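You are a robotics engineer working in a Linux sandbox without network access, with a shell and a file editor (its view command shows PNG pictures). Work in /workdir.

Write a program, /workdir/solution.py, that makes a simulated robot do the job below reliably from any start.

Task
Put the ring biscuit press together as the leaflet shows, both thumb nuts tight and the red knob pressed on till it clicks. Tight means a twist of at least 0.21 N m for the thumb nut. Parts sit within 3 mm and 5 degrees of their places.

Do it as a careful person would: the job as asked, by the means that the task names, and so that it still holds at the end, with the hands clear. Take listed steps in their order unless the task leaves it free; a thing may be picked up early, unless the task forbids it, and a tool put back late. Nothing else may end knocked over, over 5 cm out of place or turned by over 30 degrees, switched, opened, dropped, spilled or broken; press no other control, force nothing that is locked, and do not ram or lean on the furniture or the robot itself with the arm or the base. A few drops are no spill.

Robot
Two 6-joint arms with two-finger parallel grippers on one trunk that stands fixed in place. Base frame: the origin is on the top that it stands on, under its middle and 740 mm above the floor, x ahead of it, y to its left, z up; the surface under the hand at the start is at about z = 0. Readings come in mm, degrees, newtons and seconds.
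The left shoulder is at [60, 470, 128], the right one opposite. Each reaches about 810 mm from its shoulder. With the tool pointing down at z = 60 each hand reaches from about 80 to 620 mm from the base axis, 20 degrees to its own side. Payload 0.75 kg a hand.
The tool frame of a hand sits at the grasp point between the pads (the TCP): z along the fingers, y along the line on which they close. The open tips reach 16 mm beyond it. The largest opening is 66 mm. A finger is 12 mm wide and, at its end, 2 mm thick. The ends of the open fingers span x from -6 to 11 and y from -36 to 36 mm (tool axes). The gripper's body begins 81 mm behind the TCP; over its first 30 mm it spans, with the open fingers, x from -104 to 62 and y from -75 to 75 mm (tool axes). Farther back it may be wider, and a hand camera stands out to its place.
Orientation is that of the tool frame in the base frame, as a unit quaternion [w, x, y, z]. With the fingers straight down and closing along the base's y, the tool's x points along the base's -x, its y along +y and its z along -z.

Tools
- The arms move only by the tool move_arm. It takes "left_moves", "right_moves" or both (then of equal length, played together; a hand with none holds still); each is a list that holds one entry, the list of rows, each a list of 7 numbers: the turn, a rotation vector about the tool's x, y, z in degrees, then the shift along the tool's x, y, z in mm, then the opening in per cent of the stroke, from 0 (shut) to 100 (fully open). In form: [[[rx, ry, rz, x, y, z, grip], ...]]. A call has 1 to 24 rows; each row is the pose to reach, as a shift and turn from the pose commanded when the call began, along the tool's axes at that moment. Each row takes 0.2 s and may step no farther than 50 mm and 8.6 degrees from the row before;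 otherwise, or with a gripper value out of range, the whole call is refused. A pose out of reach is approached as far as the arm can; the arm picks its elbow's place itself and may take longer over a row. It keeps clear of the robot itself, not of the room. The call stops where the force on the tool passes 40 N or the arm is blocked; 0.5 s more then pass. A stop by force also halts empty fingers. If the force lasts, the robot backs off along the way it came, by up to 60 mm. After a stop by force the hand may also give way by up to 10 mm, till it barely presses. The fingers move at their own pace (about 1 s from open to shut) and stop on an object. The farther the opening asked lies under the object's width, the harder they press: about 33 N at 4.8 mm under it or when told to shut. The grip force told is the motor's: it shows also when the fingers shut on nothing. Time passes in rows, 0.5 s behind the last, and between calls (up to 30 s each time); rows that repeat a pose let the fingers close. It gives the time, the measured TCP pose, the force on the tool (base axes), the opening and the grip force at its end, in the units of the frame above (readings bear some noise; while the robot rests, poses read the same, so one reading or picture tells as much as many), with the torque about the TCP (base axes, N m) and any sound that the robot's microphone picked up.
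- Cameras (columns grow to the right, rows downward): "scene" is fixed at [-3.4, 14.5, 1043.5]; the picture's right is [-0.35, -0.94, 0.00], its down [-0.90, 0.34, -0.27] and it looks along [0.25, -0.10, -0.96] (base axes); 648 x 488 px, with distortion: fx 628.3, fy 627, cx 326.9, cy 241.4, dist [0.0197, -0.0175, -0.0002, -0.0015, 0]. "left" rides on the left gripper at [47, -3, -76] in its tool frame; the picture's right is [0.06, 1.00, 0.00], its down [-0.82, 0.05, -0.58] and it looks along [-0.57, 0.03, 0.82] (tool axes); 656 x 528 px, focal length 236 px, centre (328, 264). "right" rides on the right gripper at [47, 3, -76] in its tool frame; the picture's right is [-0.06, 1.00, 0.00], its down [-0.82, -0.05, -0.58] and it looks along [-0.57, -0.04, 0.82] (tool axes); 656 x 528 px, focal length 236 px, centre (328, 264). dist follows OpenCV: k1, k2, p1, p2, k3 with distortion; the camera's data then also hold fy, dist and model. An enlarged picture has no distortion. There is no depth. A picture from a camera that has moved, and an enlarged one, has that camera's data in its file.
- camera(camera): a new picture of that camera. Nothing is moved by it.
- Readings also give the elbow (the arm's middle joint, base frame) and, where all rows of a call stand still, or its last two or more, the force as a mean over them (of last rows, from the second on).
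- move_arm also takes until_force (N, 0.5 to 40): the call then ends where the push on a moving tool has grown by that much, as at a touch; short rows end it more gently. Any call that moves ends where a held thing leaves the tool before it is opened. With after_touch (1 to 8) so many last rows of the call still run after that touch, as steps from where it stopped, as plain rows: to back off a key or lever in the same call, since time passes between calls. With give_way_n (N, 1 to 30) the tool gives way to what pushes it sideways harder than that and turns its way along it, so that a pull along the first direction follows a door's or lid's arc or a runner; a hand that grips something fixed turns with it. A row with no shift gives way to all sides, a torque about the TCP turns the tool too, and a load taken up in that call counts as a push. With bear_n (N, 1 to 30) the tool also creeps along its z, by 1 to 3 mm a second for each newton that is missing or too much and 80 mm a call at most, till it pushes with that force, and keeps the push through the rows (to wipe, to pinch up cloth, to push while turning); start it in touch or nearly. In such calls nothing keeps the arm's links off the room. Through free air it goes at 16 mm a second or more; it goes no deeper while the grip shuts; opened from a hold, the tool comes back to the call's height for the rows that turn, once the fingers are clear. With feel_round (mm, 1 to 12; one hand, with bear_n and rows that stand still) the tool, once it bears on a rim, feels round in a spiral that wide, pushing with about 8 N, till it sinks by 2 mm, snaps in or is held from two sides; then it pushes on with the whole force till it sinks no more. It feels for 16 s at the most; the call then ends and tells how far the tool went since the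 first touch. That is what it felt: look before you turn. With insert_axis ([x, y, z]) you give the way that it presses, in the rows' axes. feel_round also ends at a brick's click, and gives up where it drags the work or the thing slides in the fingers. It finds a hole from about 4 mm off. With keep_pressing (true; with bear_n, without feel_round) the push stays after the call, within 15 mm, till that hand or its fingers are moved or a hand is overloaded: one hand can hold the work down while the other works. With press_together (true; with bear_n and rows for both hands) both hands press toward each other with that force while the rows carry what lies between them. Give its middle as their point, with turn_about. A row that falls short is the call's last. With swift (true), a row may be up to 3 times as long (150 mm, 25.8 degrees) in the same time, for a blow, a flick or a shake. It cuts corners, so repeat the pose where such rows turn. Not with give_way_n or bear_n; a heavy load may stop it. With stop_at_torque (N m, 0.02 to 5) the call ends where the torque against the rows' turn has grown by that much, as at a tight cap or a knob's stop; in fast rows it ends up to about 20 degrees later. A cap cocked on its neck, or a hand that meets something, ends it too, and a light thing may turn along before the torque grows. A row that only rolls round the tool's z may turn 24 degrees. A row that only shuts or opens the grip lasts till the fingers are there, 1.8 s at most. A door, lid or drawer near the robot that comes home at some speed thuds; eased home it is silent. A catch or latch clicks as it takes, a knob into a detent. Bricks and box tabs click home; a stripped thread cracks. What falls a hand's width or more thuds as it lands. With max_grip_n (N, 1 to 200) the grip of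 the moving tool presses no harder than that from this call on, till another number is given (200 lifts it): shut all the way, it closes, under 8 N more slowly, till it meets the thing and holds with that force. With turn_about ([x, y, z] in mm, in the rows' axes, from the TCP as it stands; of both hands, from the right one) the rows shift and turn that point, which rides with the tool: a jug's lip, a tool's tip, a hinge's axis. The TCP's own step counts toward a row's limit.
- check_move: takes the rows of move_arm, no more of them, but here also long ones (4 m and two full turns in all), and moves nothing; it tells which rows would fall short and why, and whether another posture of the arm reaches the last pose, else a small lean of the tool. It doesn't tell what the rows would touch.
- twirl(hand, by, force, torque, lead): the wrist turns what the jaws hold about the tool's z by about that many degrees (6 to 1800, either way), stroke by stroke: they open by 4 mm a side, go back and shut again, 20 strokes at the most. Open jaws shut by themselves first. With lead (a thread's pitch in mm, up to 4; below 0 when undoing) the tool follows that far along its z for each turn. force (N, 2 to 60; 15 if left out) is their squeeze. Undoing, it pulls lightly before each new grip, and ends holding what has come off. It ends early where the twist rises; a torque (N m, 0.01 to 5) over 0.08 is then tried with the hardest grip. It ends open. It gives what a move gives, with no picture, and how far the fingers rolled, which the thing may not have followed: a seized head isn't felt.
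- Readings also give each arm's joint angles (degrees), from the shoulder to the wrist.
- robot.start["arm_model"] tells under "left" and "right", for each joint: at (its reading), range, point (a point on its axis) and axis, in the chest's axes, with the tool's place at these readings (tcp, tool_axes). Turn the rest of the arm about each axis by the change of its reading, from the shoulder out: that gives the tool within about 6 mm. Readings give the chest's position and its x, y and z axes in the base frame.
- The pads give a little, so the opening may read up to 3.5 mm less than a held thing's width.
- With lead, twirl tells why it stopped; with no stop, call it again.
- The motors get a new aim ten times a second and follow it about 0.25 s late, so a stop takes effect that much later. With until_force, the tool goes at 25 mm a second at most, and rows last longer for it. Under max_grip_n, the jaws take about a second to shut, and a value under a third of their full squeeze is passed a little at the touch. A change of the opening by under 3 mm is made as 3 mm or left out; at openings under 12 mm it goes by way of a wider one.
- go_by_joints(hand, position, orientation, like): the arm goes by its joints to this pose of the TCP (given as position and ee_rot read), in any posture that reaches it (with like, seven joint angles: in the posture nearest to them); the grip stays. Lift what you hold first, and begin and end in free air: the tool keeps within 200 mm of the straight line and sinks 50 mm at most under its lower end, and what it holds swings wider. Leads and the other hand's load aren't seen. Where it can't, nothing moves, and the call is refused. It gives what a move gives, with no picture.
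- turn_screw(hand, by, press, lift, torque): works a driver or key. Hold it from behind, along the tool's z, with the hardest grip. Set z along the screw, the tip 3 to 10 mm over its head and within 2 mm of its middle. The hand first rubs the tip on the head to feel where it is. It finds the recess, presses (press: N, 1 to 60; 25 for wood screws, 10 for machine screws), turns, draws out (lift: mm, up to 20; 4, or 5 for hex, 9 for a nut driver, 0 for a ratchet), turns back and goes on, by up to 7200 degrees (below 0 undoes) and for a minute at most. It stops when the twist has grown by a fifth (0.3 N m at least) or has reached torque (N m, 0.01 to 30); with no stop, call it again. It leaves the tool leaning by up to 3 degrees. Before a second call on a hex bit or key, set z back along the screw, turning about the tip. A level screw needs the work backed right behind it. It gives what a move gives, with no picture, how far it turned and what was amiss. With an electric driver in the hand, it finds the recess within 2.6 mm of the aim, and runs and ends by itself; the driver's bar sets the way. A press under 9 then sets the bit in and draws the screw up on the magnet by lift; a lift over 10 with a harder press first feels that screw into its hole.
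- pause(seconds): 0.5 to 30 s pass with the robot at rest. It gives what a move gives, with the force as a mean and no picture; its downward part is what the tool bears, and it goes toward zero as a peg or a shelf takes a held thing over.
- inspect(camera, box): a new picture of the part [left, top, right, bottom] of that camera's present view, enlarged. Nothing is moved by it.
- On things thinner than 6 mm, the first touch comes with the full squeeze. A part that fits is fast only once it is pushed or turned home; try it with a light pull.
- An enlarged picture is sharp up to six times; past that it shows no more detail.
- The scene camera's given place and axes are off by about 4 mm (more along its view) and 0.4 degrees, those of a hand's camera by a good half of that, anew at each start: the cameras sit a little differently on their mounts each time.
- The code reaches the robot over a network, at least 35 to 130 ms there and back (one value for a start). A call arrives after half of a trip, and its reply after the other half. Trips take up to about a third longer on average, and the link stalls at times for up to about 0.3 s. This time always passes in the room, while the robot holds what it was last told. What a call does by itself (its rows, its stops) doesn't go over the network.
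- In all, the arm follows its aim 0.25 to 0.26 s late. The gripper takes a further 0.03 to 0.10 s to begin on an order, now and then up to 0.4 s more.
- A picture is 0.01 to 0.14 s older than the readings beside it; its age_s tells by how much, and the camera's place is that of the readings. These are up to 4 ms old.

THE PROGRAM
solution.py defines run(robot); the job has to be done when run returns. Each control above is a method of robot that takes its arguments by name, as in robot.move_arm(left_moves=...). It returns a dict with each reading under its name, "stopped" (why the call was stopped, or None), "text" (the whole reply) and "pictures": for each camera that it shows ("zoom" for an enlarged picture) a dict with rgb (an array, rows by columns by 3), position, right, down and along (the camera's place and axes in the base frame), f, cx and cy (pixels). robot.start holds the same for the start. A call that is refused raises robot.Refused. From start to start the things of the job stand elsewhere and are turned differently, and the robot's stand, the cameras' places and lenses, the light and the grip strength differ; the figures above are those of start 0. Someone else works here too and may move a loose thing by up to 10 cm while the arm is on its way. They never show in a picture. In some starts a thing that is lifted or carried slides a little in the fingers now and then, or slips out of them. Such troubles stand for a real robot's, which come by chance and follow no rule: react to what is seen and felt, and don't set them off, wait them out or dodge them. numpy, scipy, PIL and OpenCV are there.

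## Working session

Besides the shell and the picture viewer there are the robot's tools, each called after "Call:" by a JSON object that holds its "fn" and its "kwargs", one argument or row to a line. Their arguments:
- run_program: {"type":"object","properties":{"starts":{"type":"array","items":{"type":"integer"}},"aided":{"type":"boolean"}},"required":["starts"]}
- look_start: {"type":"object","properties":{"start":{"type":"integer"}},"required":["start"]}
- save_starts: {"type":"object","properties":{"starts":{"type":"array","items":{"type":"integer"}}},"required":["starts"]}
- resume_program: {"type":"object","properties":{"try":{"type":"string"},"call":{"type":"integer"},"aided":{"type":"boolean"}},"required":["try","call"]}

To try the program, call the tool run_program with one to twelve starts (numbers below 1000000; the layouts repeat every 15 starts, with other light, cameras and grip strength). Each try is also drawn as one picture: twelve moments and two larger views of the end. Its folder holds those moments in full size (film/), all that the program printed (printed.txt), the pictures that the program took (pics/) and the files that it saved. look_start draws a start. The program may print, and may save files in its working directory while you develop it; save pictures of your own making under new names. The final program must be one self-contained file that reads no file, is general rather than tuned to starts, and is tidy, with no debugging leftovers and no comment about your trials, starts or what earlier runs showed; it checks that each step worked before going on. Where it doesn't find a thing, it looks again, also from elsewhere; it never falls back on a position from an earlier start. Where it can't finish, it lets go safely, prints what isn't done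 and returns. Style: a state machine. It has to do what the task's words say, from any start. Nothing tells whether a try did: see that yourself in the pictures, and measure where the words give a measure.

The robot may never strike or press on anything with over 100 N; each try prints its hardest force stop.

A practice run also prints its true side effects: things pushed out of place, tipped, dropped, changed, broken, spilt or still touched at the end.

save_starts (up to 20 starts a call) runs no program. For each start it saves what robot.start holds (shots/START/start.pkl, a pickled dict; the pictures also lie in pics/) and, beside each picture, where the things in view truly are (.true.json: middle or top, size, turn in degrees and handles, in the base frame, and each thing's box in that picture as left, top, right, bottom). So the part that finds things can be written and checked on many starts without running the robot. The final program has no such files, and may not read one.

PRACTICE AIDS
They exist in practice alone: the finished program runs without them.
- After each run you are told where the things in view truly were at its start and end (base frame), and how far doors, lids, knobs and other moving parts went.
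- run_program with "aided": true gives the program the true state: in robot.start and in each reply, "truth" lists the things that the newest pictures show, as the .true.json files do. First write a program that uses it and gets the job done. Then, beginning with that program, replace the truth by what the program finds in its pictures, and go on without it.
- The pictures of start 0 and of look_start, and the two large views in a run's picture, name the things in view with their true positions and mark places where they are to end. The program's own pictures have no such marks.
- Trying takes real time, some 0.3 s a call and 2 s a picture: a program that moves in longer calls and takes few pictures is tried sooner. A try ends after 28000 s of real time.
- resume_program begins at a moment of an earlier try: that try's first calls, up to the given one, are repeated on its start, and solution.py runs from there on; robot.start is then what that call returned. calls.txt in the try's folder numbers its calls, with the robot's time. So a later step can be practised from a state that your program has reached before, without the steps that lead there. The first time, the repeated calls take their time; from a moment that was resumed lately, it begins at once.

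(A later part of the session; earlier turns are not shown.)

```bash
cd /workdir && cat src/c_parts.py && cat src/h_plan.py
```

```text
# ---------------------------------------------------------------- the press and its parts (mm)

POST_X, POST_TOP, PITCH = 62.0, 200.0, 1.25


def stand_shape():
    shape = Shape().plate(190, 110, 19, fillet=3.5, feet=2.6).turned([(27.3, 19), (33, 19), (33, 22.8), (27.3, 22.8)])
    for x in (-POST_X, POST_X):
        shape.turned([(0, 19), (9, 19), (9, 75), (5, 75), (5, 181.5), (3.9, 181.5), (3.9, 197.5), (2.9, POST_TOP),
                      (0, POST_TOP)], (x, 0), smooth=(5, 6))
    return shape


SHAPES = {
    'stand': stand_shape(),
    'dish': Shape().turned([(0, 0), (25, 0), (25, 18), (22, 18), (22, 3), (0, 3)]),
    'yoke': Shape().plate(156, 58, 10, [(-POST_X, 5.5), (0, 24), (POST_X, 5.5)]),
    'cup': Shape().turned([(15.5, 0), (23.5, 0), (23.5, 14), (28, 14), (28, 23), (21.7, 23), (20.6, 21.5),
                           (20.6, 3.5), (15.5, 3.5)]),
    'die': Shape().turned([(16.6, 0), (20, 0), (20, 4.4), (16.6, 4.4)])
                  .turned([(0, 0), (5.8, 0), (5.8, 30), (0, 30)]),
    'barrel': Shape().turned([(18.2, 0), (20, 0), (20, 88), (18.2, 88)]),
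    'plunger': Shape().turned([(0, 0), (17.2, 0), (17.2, 15), (5, 15), (5, 127), (3.8, 128), (0, 128)]),
    'sleeve': Shape().turned([(5.5, 0), (9, 0), (9, 85), (5.5, 85)]),
    'bridge': Shape().plate(156, 30, 12, [(-POST_X, 5.5), (0, 6), (POST_X, 5.5)]),
    'nut': Shape().turned([(4.2, 0.8), (5, 0), (7.7, 0), (7.7, 5.1), (13.9, 5.1), (13.9, 15.7), (4.3, 15.7)]),
    'knob': Shape().turned([(5.2, 1.2), (6.4, 0), (14, 0), (14, 11.8), (21, 16), (21, 24.2), (19.9, 26.5),
                            (10.3, 31.3), (0, 32), (0, 12), (5.2, 12)], smooth=(5, 6, 7)),
    'peg': Shape().turned([(0, 0), (5, 0), (5, 22), (0, 22)]),
    'board': Shape().plate(220, 220, 8, fillet=1.5),
    'leaflet': Hull(np.array([(x, y, z) for x, z in ((-96, 0), (57, 265), (96, 0)) for y in (-210, 210)])),
}


class Kind:
    """How a part is handled. seat: the height of its bottom when it is put in place. width: what the fingers span.
    holds: heights of the pads on it, or for a plate places along it, best first. gates: heights over the seat
    where it has to find a hole or a post. lean: the range of the tool's tilt from its axis when it is put in place.
    rests: tilts at which it may be put down. fall: how far it may drop down the posts by itself.
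    slide: the room that is left under it while it is carried, since it may slide in the fingers.
    mirror: the height about which it looks much the same both ways up, though it has a right one."""

    def __init__(self, seat, width, holds, gates, lean=(0, 100), rests=(0,), fall=0.0, slide=0.0, mirror=None,
                 reversible=False, plate=False):
        self.seat, self.width, self.holds, self.gates, self.lean = seat, width, holds, gates, lean
        self.rests, self.fall, self.slide, self.mirror = rests, fall, slide, mirror
        self.reversible, self.plate = reversible, plate


KINDS = {
    'dish': Kind(19, 50, (14, 17, 9), (4,), rests=(0, 90), mirror=9),
    'yoke': Kind(75, 58, (0, -8, 8, -16, 16), (125, 107), (-45, 45), fall=70, reversible=True, plate=True),
    'cup': Kind(71, 56, (24.5, 26, 19, 12.5), (14,), rests=(0, 72)),
    'die': Kind(74.5, 11.6, (27, 24), (19.5,), rests=(0, 61)),
    'barrel': Kind(79, 40, (66, 55, 44, 76), (25, 15), rests=(0, 90), slide=20, reversible=True),
    'plunger': Kind(104.5, 10, (85, 100, 75), (62.5,), rests=(0, 96), slide=20),
    'sleeve': Kind(85, 18, (68, 55, 43), (115, 97), rests=(0, 90), slide=20, reversible=True),
    'bridge': Kind(170, 30, (0, -8, 8), (62.5, 30, 12), (-45, 45), reversible=True, plate=True),
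    'nut': Kind(189, 27.6, (12, 14, 10, 6), (11,), (0, 70), rests=(0, 90), mirror=10.4),
    'knob': Kind(222, 42, (21, 19), (10.5,), (0, 120), rests=(0, 95)),
}
NUT_TRAVEL = 7.0
LEAFLET_ORDER = [('dish', 0), ('yoke', 0), ('cup', 0), ('die', 0), ('barrel', 0), ('plunger', 0), ('sleeve', -1),
                 ('sleeve', 1), ('bridge', 0), ('nut', -1), ('nut', 1), ('knob', 0)]


# ---------------------------------------------------------------- what is in the way

ROOM_SIDE, ROOM_BACK = 568.0, 640.0
FIXTURES = [Body('post', Pose(), Shape().turned([(0, 0), (50, 0), (50, 50), (36, 50), (36, 125), (0, 125)])),
            Body('boom', Pose(about(Y, -17), 100 * Z), Shape().turned([(0, 0), (26, 0), (26, 550), (0, 550)])),
            Body('head', Pose(p=(-125, 0, 640)), Shape().turned([(0, 0), (80, 0), (80, 85), (0, 85)]))]
FIXTURES += [Body('foot', Pose(p=flat(p)), Shape().turned([(0, 0), (112, 0), (112, 88), (0, 88)]))
             for p in SHOULDERS.values()]


def arm_balls(shoulder, tools, width, held=None):
    """Centres (for each pose), radii and wanted margins of the balls that fill an arm and what it holds."""
    hand = np.vstack([finger_balls(width), palm_balls(width)] + ([] if held is None else [filling(held)]))
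    joints = chain(shoulder, joints_for(shoulder, tools))[1]
    links = [joints[:, i, None] + (joints[:, i + 1, None] - joints[:, i, None]) * np.linspace(first, 1, 6)[:, None]
             for i, first in ((1, 0.45), (2, 0.2))]
    radii = np.concatenate([hand[:, 3], [42] * 5 + [52] + [38] * 6])
    margins = np.concatenate([np.interp(hand[:, 2], [-70, 10], [8, 1.0]), [12] * 12])
    return np.concatenate([tools(hand[:, :3])] + links, 1), radii, margins


def filling(body):
    """Balls that roughly fill a body."""
    balls = []
    for solid in body.shape.solids:
        half = np.array([*np.broadcast_to(solid.size, 2), (solid.high - solid.low) / 2])
        radius = max(half.min(), 4.0)
        steps = [np.linspace(-h, h, int(2 * h / radius / 1.5) + 1 + (h > 0)) for h in np.maximum(half - radius, 0)]
        grid = np.stack(np.meshgrid(*steps), -1).reshape(-1, 3)
        if solid.round:
            grid[:, :2] *= np.minimum(1, max(half[0] - radius, 0) / (norm(grid[:, :2]) + 1e-6))[:, None]
        centres = body.pose(grid + [*solid.centre, solid.low + half[2]])
        balls.append(np.column_stack([centres, np.full(len(grid), radius)]))
    return np.vstack(balls)


class World:
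    """The stand, the parts in place on it, the loose parts and the other things on the table.
    Ghosts are parts that a closer look did not bear out."""

    def __init__(self):
        self.stand, self.placed, self.loose, self.others, self.ghosts = None, {}, [], [], []

    @property
    def press(self):
        return [self.stand, *self.placed.values()] if self.stand else []

    @property
    def bodies(self):
        return self.press + self.loose + self.others

    @property
    def back_wall(self):
        """The leaflet stands just before the wall."""
        return next((body.middle[0] + 112 for body in self.others if body.kind == 'leaflet'), ROOM_BACK)

    def distances(self, centres, skip=(), balls=None):
        """How far each point is from the table, the walls, the things and, if given, a set of balls."""
        x, y, z = np.moveaxis(centres, -1, 0)
        found = np.minimum.reduce([self.back_wall - x, ROOM_SIDE - np.abs(y), z])
        for body in self.bodies + FIXTURES:
            near = norm(centres - body.middle) < body.radius + 80
            if near.any() and not any(body is other for other in skip):
                found[near] = np.minimum(found[near], body.distance(centres[near]))
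        return found if balls is None else np.minimum(found, ball_distances(centres, balls))

    def slack(self, arm, tools, width, skip=(), balls=None, held=None):
        """For each pose the least clearance of the arm, as a share of the margin that is wanted."""
        centres, radii, margins = arm_balls(arm.shoulder, tools, width, held)
        return ((self.distances(centres, skip, balls) - radii) / margins).min(1)

    def ground(self, x, y):
        """The height of the table, a board or the stand's base at each place."""
        heights = np.zeros(TABLE_HIGH[::-1] - TABLE_LOW[::-1], np.float32)
        for body in [body for body in self.others if body.kind == 'board'] + self.press[:1]:
            base = body.shape.solids[0]
            outline = body.pose(np.array([(1, 1, 0), (1, -1, 0), (-1, -1, 0), (-1, 1, 0)]) * [*base.size - 3, 0])
            cv2.fillConvexPoly(heights, np.int32(outline[:, :2] - TABLE_LOW), round(base.high + 0.5))
        if self.stand:
            cv2.circle(heights, np.int32(self.stand.pose.p[:2] - TABLE_LOW), 30, 23, 8)
        return cv2.remap(heights, np.float32(x - TABLE_LOW[0]), np.float32(y - TABLE_LOW[1]), cv2.INTER_NEAREST)

    def free_spots(self, part):
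        """A few bare places on the table where a part is in nobody's way, best first."""
        spots = np.array([(x, y, 4.0) for x in range(90, 500, 15) for y in range(-400, 401, 15)])
        room = np.min([body.distance(spots) + 20 * (body.kind == 'board') for body in self.bodies + FIXTURES
                       if body is not part], 0)
        costs = np.maximum(part.radius + 45 - room, 0) / 5 + np.maximum(200 - norm(spots - self.stand.pose.p), 0) / 15
        costs += norm(spots - part.middle) / 150 + np.maximum(np.abs(spots[:, 1]) - 330, 0) / 20
        costs[room < part.shape.high[0] + 28] = np.inf
        chosen = []
        while np.isfinite(costs.min()) and len(chosen) < 4:
            chosen.append(flat(spots[np.argmin(costs)]))
            costs[norm(spots - chosen[-1]) < 90] = np.inf
        return chosen

    def on_stand(self, body):
        """Whether a loose part lies where the press is to be built."""
        points = self.stand.pose.local(filling(body)[:, :3])
        return np.any((np.abs(points[:, 0]) < 95) & (np.abs(points[:, 1]) < 48))


def ball_distances(points, balls):
    centres, radii = balls
    squares = np.sum(points ** 2, -1)[..., None] - 2 * points @ centres.T + np.sum(centres ** 2, -1)
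    return (np.sqrt(np.maximum(squares, 0)) - radii).min(-1)


def space_of(arm, tools=None):
    """The balls of an arm where it is, or at poses that it is to take, grown for safety."""
    centres, radii, _ = arm_balls(arm.shoulder, Pose.join([arm.pose if tools is None else tools]), OPEN, arm.held)
    index = np.arange(len(radii))
    wanted = np.flatnonzero((radii > 8) | (index < 8) | (index >= len(finger_balls(OPEN))) & (index % 3 == 0))
    return centres[:, wanted].reshape(-1, 3), np.tile(radii[wanted] + 10, len(centres))


def posture_cost(arm, tools):
    """How awkward each pose is for the arm; infinite where it is out of reach."""
    q = arm.model.joints(tools, rounds=1)
    cost = (np.maximum(55 - q[..., 2], 0) / 20) ** 2 + (np.maximum(q[..., 2] - 145, 0) / 25) ** 2
    cost += (np.maximum(35 - q[..., 4], 0) / 20) ** 2 + (np.maximum(q[..., 4] - 105, 0) / 15) ** 2
    cost += (q[..., 3] / 110) ** 2 + (q[..., 5] / 150) ** 4
    return np.where(np.all((q > JOINT_LOW) & (q < JOINT_HIGH), -1), cost, np.inf)


def crowding(slack):
    return np.where(slack > 0.3, 1.5 * np.maximum(2 - slack, 0) ** 2, np.inf)


def cheapest(costs, extra, limit=np.inf, tries=40):
    """The index and total of the least cost, where extra(index) adds a part that is slow to work out."""
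    best, least = None, limit
    for index in np.argsort(costs)[:tries]:
        if costs[index] >= least:
            break
        total = costs[index] + extra(index)
        if total < least:
            best, least = index, total
    return best, (np.inf if best is None else least)


# ---------------------------------------------------------------- routes

def by_joints(arm, start, end):
    first, last = joints_for(arm.shoulder, start), joints_for(arm.shoulder, end)
    shares = np.linspace(0, 1, int(np.abs(last - first).max() / 1.5) + 2)
    return chain(arm.shoulder, first + np.outer(shares, last - first))[0]


def route(world, arm, goal):
    """A clear path to a pose: straight out of the start, by the joints, and straight into the goal."""
    start, other = arm.pose, space_of(arm.rig.other(arm))
    width = max(arm.width, arm.opening)
    held = arm.held and arm.held.at(arm.held.pose @ Pose(p=-KINDS[arm.held.kind].slide * Z))

    def survey(tools):
        centres, radii, _ = arm_balls(arm.shoulder, tools, width, held)
        return centres, world.distances(centres, balls=other) - radii

    end_centres, end_room = survey(Pose.join([start, goal]))

    def clear(path, margin=14.0):
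        q = joints_for(arm.shoulder, path)
        low, high = np.minimum(JOINT_LOW, q[[0, -1]].min(0)) - 4, np.maximum(JOINT_HIGH, q[[0, -1]].max(0)) + 4
        if np.any((q < low) | (q > high)) or np.abs(np.diff(q, axis=0)).max() > 20:
            return False
        centres, room = survey(path[::2])
        wanted = (end_room[:, None] - 1.5 + 0.12 * norm(centres - end_centres[:, None])).min(0)
        return np.all(room >= np.minimum(wanted, margin))

    def exits(pose):
        """Ends of straight ways out of a pose, each with a cost; a narrow way costs more."""
        back = unit(flat(-pose.axis) + 1e-3 * flat(arm.shoulder - pose.p))
        shifts = [40 * Z, 90 * Z, 160 * Z, -60 * pose.axis, -130 * pose.axis, 70 * back, 130 * back + 30 * Z]
        ways = [straight(pose, pose.shifted(shift)) for shift in shifts]
        return [(pose, 0)] + [(way[-1], norm(way.p[-1] - pose.p) + 400 * (not clear(way))) for way in ways
                              if np.isfinite(posture_cost(arm, way[-1])) and clear(way, 6.0)]

    pairs = sorted(((first + norm(a.p - b.p) + last, [a, b]) for (a, first), (b, last)
                    in product(exits(start), exits(goal))), key=lambda pair: pair[0])
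    random = np.random.default_rng(0)
    trials = [stops for _, stops in pairs]
    for k in range(240):
        a, b = trials[random.integers(len(pairs))]
        middle = (joints_for(arm.shoulder, a) + joints_for(arm.shoulder, b)) / 2
        middle += [0, -12, 0, 0, 0, 0] + random.normal(size=6) * np.array([8, 8, 10, 15, 15, 20]) * (1 + k / 100)
        trials.append([a, chain(arm.shoulder, np.clip(middle, JOINT_LOW, JOINT_HIGH))[0], b])
    for stops in trials:
        legs = [by_joints(arm, a, b) for a, b in zip(stops, stops[1:])]
        if all(clear(leg) for leg in legs):
            return Pose.join([straight(start, stops[0]), *legs, straight(stops[-1], goal)])
    raise Trouble('no clear way for the %s arm' % arm.side)


# ---------------------------------------------------------------- grips

APPROACH, HOVER = 50.0, 9.0


def holds_of(name):
    """Ways to hold a part: the tool's pose in the part's frame, its lean from the part's axis, and a cost."""
    kind = KINDS[name]
    for lean in np.arange(-45, 46, 7.5) if kind.plate else np.arange(-172.5, 180, 7.5):
        R = tool_rotation(0, lean)
        for rank, place in enumerate(kind.holds):
            if kind.plate:
                point = [place, 0, 4.3 + (finger_balls(0)[:8, :3] - PAD).dot(-R[2]).max()]
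                yield Pose(R, point - R @ PAD), lean, (place / 14) ** 2 + (lean / 40) ** 2
            else:
                for short in (0, 3) if 50 < abs(lean) < 130 else (0,):
                    cost = 0.4 * rank + ((abs(lean) - 33) / 45) ** 2 + short / 4
                    yield Pose(R, Z * place - R @ (PAD + Z * short)), lean, cost


def spun(body):
    """The poses in which a part looks the same as it does now."""
    kind, pose = KINDS[body.kind], body.pose
    if not kind.plate:
        pose = Pose(about(Z, heading(pose.axis)) @ about(Y, angle(pose.axis, Z)), pose.p)
    poses = [pose]
    if kind.reversible:
        poses.append(pose @ Pose().turned(about(Y, 180), body.centre))
    return Pose.join([each @ Pose(about(Z, TURNS[::12] if kind.plate else TURNS)) for each in poses])


class Goal:
    """Poses in which a part may be let go, how far above them it comes in, and how far it may fall at most."""

    def __init__(self, poses, rise, lean=(-180, 180), fall=0.0, seat=False):
        self.poses, self.lean, self.fall, self.seat = poses, lean, fall, seat
        self.heights = np.linspace(0, rise, int(rise / (5 if fall else 20)) + 2)


def seat_goal(world, step):
    name, side = step
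    kind = KINDS[name]
    poses = world.stand.pose @ Pose(about(Z, TURNS[::12] if kind.plate else TURNS), (side * POST_X, 0, kind.seat))
    return Goal(poses, kind.gates[0] + HOVER, kind.lean, kind.fall, seat=True)


def table_goals(world, part):
    """Goals on the table, those first that leave the part upright."""
    sketch = sketch_of(part.kind)
    for tilt in KINDS[part.kind].rests:
        R = np.concatenate([about(Z, TURNS) @ about(Y, tilt) @ about(Z, spin) for spin in ((0, 180) if tilt else (0,))])
        for spot in world.free_spots(part):
            yield Goal(sketch.rested(Pose(R, spot - R @ part.centre), world)[0], 40.0)


class Grip:
    """A plan: the tool's pose at the pick, the part's pose in the tool, and where the part goes."""

    def __init__(self, arm, part, pick, in_hand, goal, target, cost):
        self.arm, self.part, self.pick, self.in_hand = arm, part, pick, in_hand
        self.goal, self.target, self.cost = goal, target, cost


def gape(name, spare):
    return min(KINDS[name].width + spare, OPEN)


def way_in(tools, goal):
    """How far back along the fingers the hand comes in from outside the posts."""
    under = np.maximum(POST_TOP - tools.p[..., 2] - goal.heights[-1], 0) * goal.seat
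    return np.minimum(under, 45 / (norm(flat(tools.axis)) + 0.01))


def put_costs(arm, goal, hold):
    tools = goal.poses @ hold
    tops = tools.shifted(Z * goal.heights[-1])
    passed = Pose.join([tools, tops, tops.shifted(-way_in(tools, goal)[:, None] * tools.axis)])
    return posture_cost(arm, passed).reshape(3, -1).mean(0)


def put_crowding(world, arm, part, goal, target, hold):
    """The cost of what is near the hand as it brings a part, lets go and leaves; and how far the part has to fall."""
    width, tool = gape(part.kind, 8), target @ hold
    costs = crowding(world.slack(arm, tool.shifted(np.outer(goal.heights, Z)), width, [part]))
    totals = np.maximum.accumulate(costs[::-1])[::-1] + goal.heights / 10
    totals[goal.heights > goal.fall] = np.inf
    lowest = np.argmin(totals)
    if not goal.fall and np.isfinite(totals[lowest]):
        backs = tool.shifted(np.outer(np.linspace(15, max(way_in(tool, goal), 45), 5), -tool.axis))
        leaving = world.slack(arm, backs, width, [part])
        coming = world.slack(arm, backs.shifted(Z * goal.heights[-1]), width, [part], held=part.at(hold.inv()))
        totals[lowest] += crowding(np.minimum(leaving, coming)).max() / 2
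    return totals[lowest], goal.heights[lowest]


def pick_crowding(world, arm, part, tool):
    shifts = np.vstack([np.outer([0, 15, 30, APPROACH], -tool.axis), np.outer([20, APPROACH], Z)])
    return crowding(world.slack(arm, tool.shifted(shifts), gape(part.kind, 16), [part])).max()


def blindness(world, arm, part, tool):
    """The cost of other things hiding a part from the hand's camera as it comes."""
    eye, points = tool(arm.mount.p - APPROACH * Z), part.pose(sketch_of(part.kind).inner)
    hidden = np.logical_or.reduce([body.blocks(points, eye) for body in world.bodies if body is not part])
    return 3 * ramp(hidden.mean(), 0.25, 0.8)


def plan_put(world, arm, part, goal, hold, limit=np.inf):
    """The best of a goal's poses for a part that is held in a certain way, and its cost; or None."""
    index, cost = cheapest(put_costs(arm, goal, hold),
                           lambda i: put_crowding(world, arm, part, goal, goal.poses[i], hold)[0], limit)
    return None if index is None else (goal.poses[index], cost)


def plan_grip(world, arms, part, goal, shunned=()):
    """The best way for one of the arms to take a part and bring it to a goal, or None."""
    kind, poses, options = KINDS[part.kind], spun(part), []
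    bare, palm, fingers = part.at(Pose()), palm_balls(kind.width), finger_balls(kind.width + 3)
    arms = [arm for arm in arms if norm(part.middle - arm.shoulder) < 760]
    for hold, lean, cost in holds_of(part.kind):
        if not goal.lean[0] <= lean <= goal.lean[1] or np.min(bare.distance(hold(palm[:, :3])) - palm[:, 3]) < 5 \
                or np.min(bare.distance(hold(fingers[:, :3])) - fingers[:, 3]) < 0:
            continue
        picks = poses @ hold
        picks = picks[picks.axis[:, 2] < -0.2]
        for arm in arms if len(picks) else ():
            passed = Pose.join([picks.shifted(shift) for shift in (0 * Z, -APPROACH * picks.axis, APPROACH * Z)])
            costs = cost + posture_cost(arm, passed).reshape(3, -1).mean(0) + 3 * picks.R[:, 2, 1] ** 2
            costs += max(-np.sign(arm.shoulder[1]) * part.middle[1], 0) / 40
            costs += sum(2.0 * (picks.gap(failed)[1] < 25) for failed in shunned)
            if np.isfinite(costs.min()):
                options.append((costs.min(), put_costs(arm, goal, hold).min(), arm, hold, picks, costs))
    best = None
    for least_pick, least_put, arm, hold, picks, costs in sorted(options, key=lambda option: option[0] + option[1]):
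        limit = best.cost if best else np.inf
        if least_pick + least_put >= limit:
            break
        index, cost = cheapest(costs, lambda i: sum(rate(world, arm, part, picks[i])
                                                    for rate in (pick_crowding, blindness)), limit - least_put)
        put = None if index is None else plan_put(world, arm, part, goal, hold, limit - cost)
        if put:
            best = Grip(arm, part, picks[index], hold.inv(), goal, put[0], cost + put[1])
    return best


def plan_aside(world, arms, part, goal=None, shunned=()):
    """A way to put a part down elsewhere: if a goal is given, so that it can be brought there next,
    or else stands more upright than now."""
    spare, start = None, part.pose
    for aside in table_goals(world, part):
        grip = plan_grip(world, arms, part, aside, shunned)
        if grip and goal:
            part.pose = grip.target
            onward = plan_grip(world, arms, part, goal)
            part.pose = start
            if not onward:
                spare = spare or (grip if angle(grip.target.axis, Z) < angle(start.axis, Z) - 30 else None)
                continue
        if grip:
            return grip
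    return spare


def plan_clearing(world, arms, part, shunned=()):
    """A way to put aside one of the loose parts round a part, if it is they that keep the hands from it."""
    loose = world.loose
    near = [body for body in loose if body is not part and body.distance(part.middle) < 110]
    near.sort(key=lambda body: body.distance(part.middle))
    world.loose = [body for body in loose if body not in near]
    hindered = near and plan_aside(world, arms, part)
    world.loose = loose
    return next(filter(None, (plan_aside(world, arms, body, shunned=shunned) for body in near if hindered)), None)


class Turning:
    """A way to turn a nut: the hand swings clockwise about the post, from a first azimuth through an arc."""
    GAPE, DRAWN_BACK = 38.0, Pose(p=-27 * Z)

    def __init__(self, arm, point, lean, first=0.0, arc=0.0):
        self.arm, self.point, self.lean, self.first, self.arc = arm, point, lean, first, arc

    def tools(self, turn, drop=0.0):
        R = tool_rotation(self.first - turn, self.lean)
        return Pose(R, self.point - np.multiply.outer(drop, Z) - R @ PAD)


def plan_turning(world, arms, nut, point):
    """A long and easy swing of a hand about a nut, with the pads at a point."""
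    options, turns = [], np.arange(0, 720, 7.5)
    for arm, lean in product(arms, (0, 5, 10, 15, 19, 23, 27, 33)):
        tools = Turning(arm, point, lean).tools(turns)
        slack = world.slack(arm, tools, Turning.GAPE, [nut])
        costs = posture_cost(arm, tools) + 8 * np.maximum(1.3 - slack, 0) ** 2
        fine = (costs < 6) & np.isfinite(posture_cost(arm, tools @ Turning.DRAWN_BACK))
        fine[1:] &= np.abs(np.diff(joints_for(arm.shoulder, tools), axis=0)).max(1) < 15
        for first, steps in product(range(48), range(5, 33)):
            swept = slice(first, first + steps + 1)
            if fine[swept].all():
                options.append((costs[swept].mean() + 0.15 * costs[swept].max() + lean / 12 + 50 / steps,
                                Turning(arm, point, lean, -turns[first], 7.5 * steps)))
    if not options:
        raise Trouble('no way to turn the nut')
    return min(options, key=lambda option: option[0])[1]


def plan_push(world, arms, knob, top):
    """An arm and a pose for pushing down on the knob with the shut fingertips."""
    turns, tilts = [part.ravel() for part in np.meshgrid(TURNS, np.arange(0, 46, 5.0))]
    R = tool_rotation(turns, tilts)
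    tools, options = Pose(R, top - R @ TIP), []
    for arm in arms:
        costs = np.maximum(posture_cost(arm, tools.shifted(25 * Z)), posture_cost(arm, tools)) + (tilts / 25) ** 2
        index, cost = cheapest(costs + norm(arm.pose.p - top) / 300,
                               lambda i: crowding(world.slack(arm, tools[i:i + 1], 0, [knob]))[0])
        if index is not None:
            options.append((cost, arm, tools[index]))
    if not options:
        raise Trouble('no way to push on the knob')
    return min(options, key=lambda option: option[0])[1:]


def plan_look(world, arm, point, distance, cost_of, balls):
    """A pose from which the hand's camera sees a point beside the fingers; cost_of rates the lines of sight."""
    sight = about(Y, -13) @ Z
    turns, tilts, spans = [part.ravel() for part in np.meshgrid(TURNS, np.arange(-15, 76, 10.0), [1, 1.25])]
    R = tool_rotation(turns, tilts)
    tools = Pose(R, point - apply(R, arm.mount.p + np.outer(spans * distance, sight)))
    costs = posture_cost(arm, tools) + cost_of(R @ sight) + 2 * (spans - 1) + norm(tools.p - arm.pose.p) / 600

    def near(i):
        return crowding(world.slack(arm, tools[i:i + 1], OPEN, balls=balls) / 2.5)[0] \
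            + 20 * (world.distances(tools[i](PAD[None]))[0] < 35)

    index, _ = cheapest(costs, near, tries=200)
    if index is None:
        raise Trouble('no place to look from')
    return tools[index]
```

```bash
cd /workdir && cat src/e_kin.py && cat exp/ck.py && cat exp/t_dropped.py
```

```text
# ---------------------------------------------------------------- the arm's build

SHOULDERS = {'left': np.array([60, 470, 128.0]), 'right': np.array([60, -470, 128.0])}
UPPER_ARM, UPPER_BEND, FOREARM, HAND = 305.85, 11.227, 300.0, 199.7
TOOL_AXES = np.array([[0, 0, 1], [0, 1, 0], [-1, 0, 0.0]])
JOINT_LOW = np.array([-170, -95, 34, -150, 12, -168.0])
JOINT_HIGH = np.array([170, 66, 168, 150, 119, 168.0])
OPEN = 66.0
PAD, TIP = np.array([3.0, 0, 9.0]), np.array([3.8, 0, 16.5])
FINGER = np.array([(16.5, -1.1, 8.7, 0, 2.4), (-33, -21.1, 18.1, 6.1, 26.4), (-58, -29, 28, 9, 28)])


def tool_rotation(azimuth, tilt):
    """The tool pointing down, leaning by tilt toward an azimuth, with its camera on the near side."""
    return about(Z, azimuth) @ about(Y, 90 - tilt) @ TOOL_AXES


def chain(shoulder, q):
    """Tool pose, and a point on and the direction of each joint's axis."""
    q = np.asarray(q).T
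    waist = about(Z, q[0])
    elbow = shoulder + (waist @ about(Y, q[1] + UPPER_BEND))[..., 2] * UPPER_ARM
    fore = waist @ about(Y, q[1] + q[2] - 90)
    wrist = elbow + fore[..., 0] * FOREARM
    rolled = fore @ about(X, q[3])
    R = rolled @ about(Y, q[4]) @ about(X, q[5]) @ TOOL_AXES
    points = np.stack(np.broadcast_arrays(shoulder, shoulder, elbow, wrist, wrist, wrist), -2)
    axes = np.stack([waist[..., 2], waist[..., 1], waist[..., 1], fore[..., 0], rolled[..., 1], R[..., 2]], -2)
    return Pose(R, wrist + R[..., 2] * HAND), points, axes


def joints_for(shoulder, tool):
    """Joint angles (elbow up, wrist bent down) for a tool pose, or as near to it as the arm stretches."""
    to_wrist = tool.p - tool.axis * HAND - shoulder
    span = np.clip(norm(to_wrist), 10, UPPER_ARM + FOREARM - 2.5)
    rise = 90 - angle(to_wrist, Z)
    at_shoulder, at_wrist = (np.degrees(np.arccos(np.clip((span ** 2 + a ** 2 - b ** 2) / (2 * span * a), -1, 1)))
                             for a, b in ((UPPER_ARM, FOREARM), (FOREARM, UPPER_ARM)))
    waist, lift, dip = heading(to_wrist), 90 - rise - at_shoulder - UPPER_BEND, at_wrist - rise
    M = about(Y, -dip) @ about(Z, -waist) @ tool.R @ TOOL_AXES.T
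    hand = np.degrees([np.arctan2(M[..., 1, 0], -M[..., 2, 0]), np.arccos(np.clip(M[..., 0, 0], -1, 1)),
                       np.arctan2(M[..., 0, 1], M[..., 0, 2])])
    return np.stack([waist, lift, dip - lift + 90, *hand], -1)


def finger(side, width, grown=0.0):
    """The hull of a finger in the tool frame; grown, it is the part of the picture that the finger may hide."""
    rows = FINGER if grown else FINGER[:2]
    corners = [(x, side * (width / 2 + y), z + grown) for z, x0, x1, y0, y1 in rows
               for x in (x0 - grown, x1 + grown) for y in (y0 - grown, y1 + grown)]
    if grown:
        corners += [(x, side * (width / 2 + y), -81) for x in (-24, 24) for y in (2, 32)]
    return Hull(np.array(corners), beyond=-10)


@lru_cache(None)
def finger_balls(width):
    """Balls (x, y, z, radius) that fill the fingers in the tool frame."""
    balls = []
    for z in (15, 11, 6, 0, -8, -18, -30, -44):
        x0, x1, y0, y1 = (np.interp(z, FINGER[::-1, 0], column) for column in FINGER[::-1, 1:].T)
        radius = (y1 - y0) / 2
        balls += [(x, side * (width / 2 + y0 + radius), z, radius) for side in (1, -1)
                  for x in np.linspace(x0 + 0.7 * radius, x1 - 0.7 * radius, 4)]
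    return np.array(balls)


@lru_cache(None)
def palm_balls(width):
    """Balls that fill the rest of the hand: finger roots, rail, both cameras and the wrist."""
    balls = [(x, side * (width / 2 + 18), z, 13) for side in (1, -1) for x, z in ((-17, -54), (17, -54), (0, -70))]
    balls += [(x, y, -93, 14) for x in (-10, 10) for y in np.linspace(-65, 65, 9)]
    balls += [(x, y, -102, 5) for x in (-29, 29) for y in np.linspace(-70, 70, 11)]
    balls += [(52, 0, -85, 13), (33, 0, -90, 8), (-30, 0, -97, 9), (-48, 0, -132, 14)]
    balls += [(x, y, z, 15) for x, z in ((-91, -117), (-70, -129)) for y in (-10, 10)]
    balls += [(-8, 0, -125, 30), (0, 0, -160, 38), (0, 0, -200, 45)]
    return np.array(balls, float)


import sys,os,types,time,glob,pickle
os.makedirs('/tmp/ck',exist_ok=True); os.chdir('/tmp/ck')
mod=types.ModuleType('sol'); sys.modules['sol']=mod; G=mod.__dict__
exec(compile(open('/workdir/solution.py').read(),'/workdir/solution.py','exec'),G)
globals().update({k:v for k,v in G.items() if not k.startswith('__')})
DEV['robot']=None
def load(run,name): return Loader(open(sorted(glob.glob('/workdir/runs/%s/ck_%s*.pkl'%(run,name)))[0],'rb')).load()
def worst(world,arm,tool,width,skip=(),held=None,balls=None):
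    c,r,m=arm_balls(arm.shoulder,Pose.join([tool]),width,held); s=((world.distances(c,skip,balls)-r)/m)[0]; i=np.argmin(s)
    b=min([b for b in world.bodies+FIXTURES if not any(b is o for o in skip)],key=lambda b:b.distance(c[0,i]))
    return 'slack %.2f room %.1f ball %s r%.0f at %s near %s %.1f'%(s[i],s[i]*m[i],tool.local(c[0,i]).round(),r[i],c[0,i].round(),b.kind,b.distance(c[0,i])-r[i])
# share of places round the half-built press where a dropped part cannot be gripped at all
exec(open('/workdir/exp/ck.py').read())
j=Loader(open('/tmp/nut1000.pkl','rb')).load(); arms=j.rig.arms
def world_at(step,n):
    w=World(); B=[Body(k,Pose(R,p)) for k,R,p in pickle.load(open(f'/workdir/worlds/{n}.pkl','rb'))]
    w.stand=[b for b in B if b.kind=='stand'][0]; w.others=[b for b in B if b.kind in('board','leaflet')]
    for s in LEAFLET_ORDER[:LEAFLET_ORDER.index(step)]: w.placed[s]=Body(s[0],seat_goal(w,s).poses[0])
    return w
def any_pick(w,part):
    kind,poses=KINDS[part.kind],spun(part); bare,palm,fingers=part.at(Pose()),palm_balls(kind.width),finger_balls(kind.width+3); P=[]
    for hold,lean,cost in holds_of(part.kind):
        if np.min(bare.distance(hold(palm[:,:3]))-palm[:,3])<5 or np.min(bare.distance(hold(fingers[:,:3]))-fingers[:,3])<0: continue
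        p=poses@hold; p=p[p.axis[:,2]<-0.2]
        if len(p): P.append(p)
    P=Pose.join(P); fb=finger_balls(gape(part.kind,16))[:8*4]
    P=P[((w.distances(P(fb[:,:3]),[part])-fb[:,3]).min(1)>0.3)]
    for arm in arms if len(P) else ():
        Q=P[np.isfinite(posture_cost(arm,P))]
        if not len(Q): continue
        s=w.slack(arm,Q,gape(part.kind,16),[part])
        for i in np.argsort(-s)[:25]:
            if s[i]>0.3 and np.isfinite(pick_crowding(w,arm,part,Q[i])): return True
    return False
def sample(step,tilt,r):
    k=step[0]
    while True:
        w=world_at(step,r.integers(15)); b=Body(k,Pose()); R=about(Z,r.uniform(0,360))@about(Y,tilt)
        p=w.stand.pose.p+level(r.uniform(0,360))*r.uniform(40,170)
        P,odds=sketch_of(k).rested(Pose.join([Pose(R,p-R@b.centre*(1,1,0))]),w); b.pose=P[0]
        if odds[0]>0.85 and all(o.distance(filling(b)[:,:3]).min()>filling(b)[:,3].min()-0.5 and o.distance(b.pose(sketch_of(k).rims)).min()>-0.6 for o in w.bodies): w.loose=[b]; return w,b
if __name__=='__main__':
  r=np.random.default_rng(0)
  for step,tilts in((('cup',0),(0,72,180)),(('die',0),(0,61)),(('barrel',0),(90,)),(('plunger',0),(96,)),(('sleeve',1),(90,)),(('bridge',0),(0,)),(('nut',1),(0,90,180,25)),(('knob',0),(0,98,175))):
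    for tilt in tilts:
        bad=[]; N=16
        for i in range(N):
            w,b=sample(step,tilt,r)
            if not any_pick(w,b): bad.append(tuple(np.abs(w.stand.pose.local(b.middle)).astype(int).tolist()))
        print(step[0],tilt,len(bad),'of',N,bad,flush=True)
```

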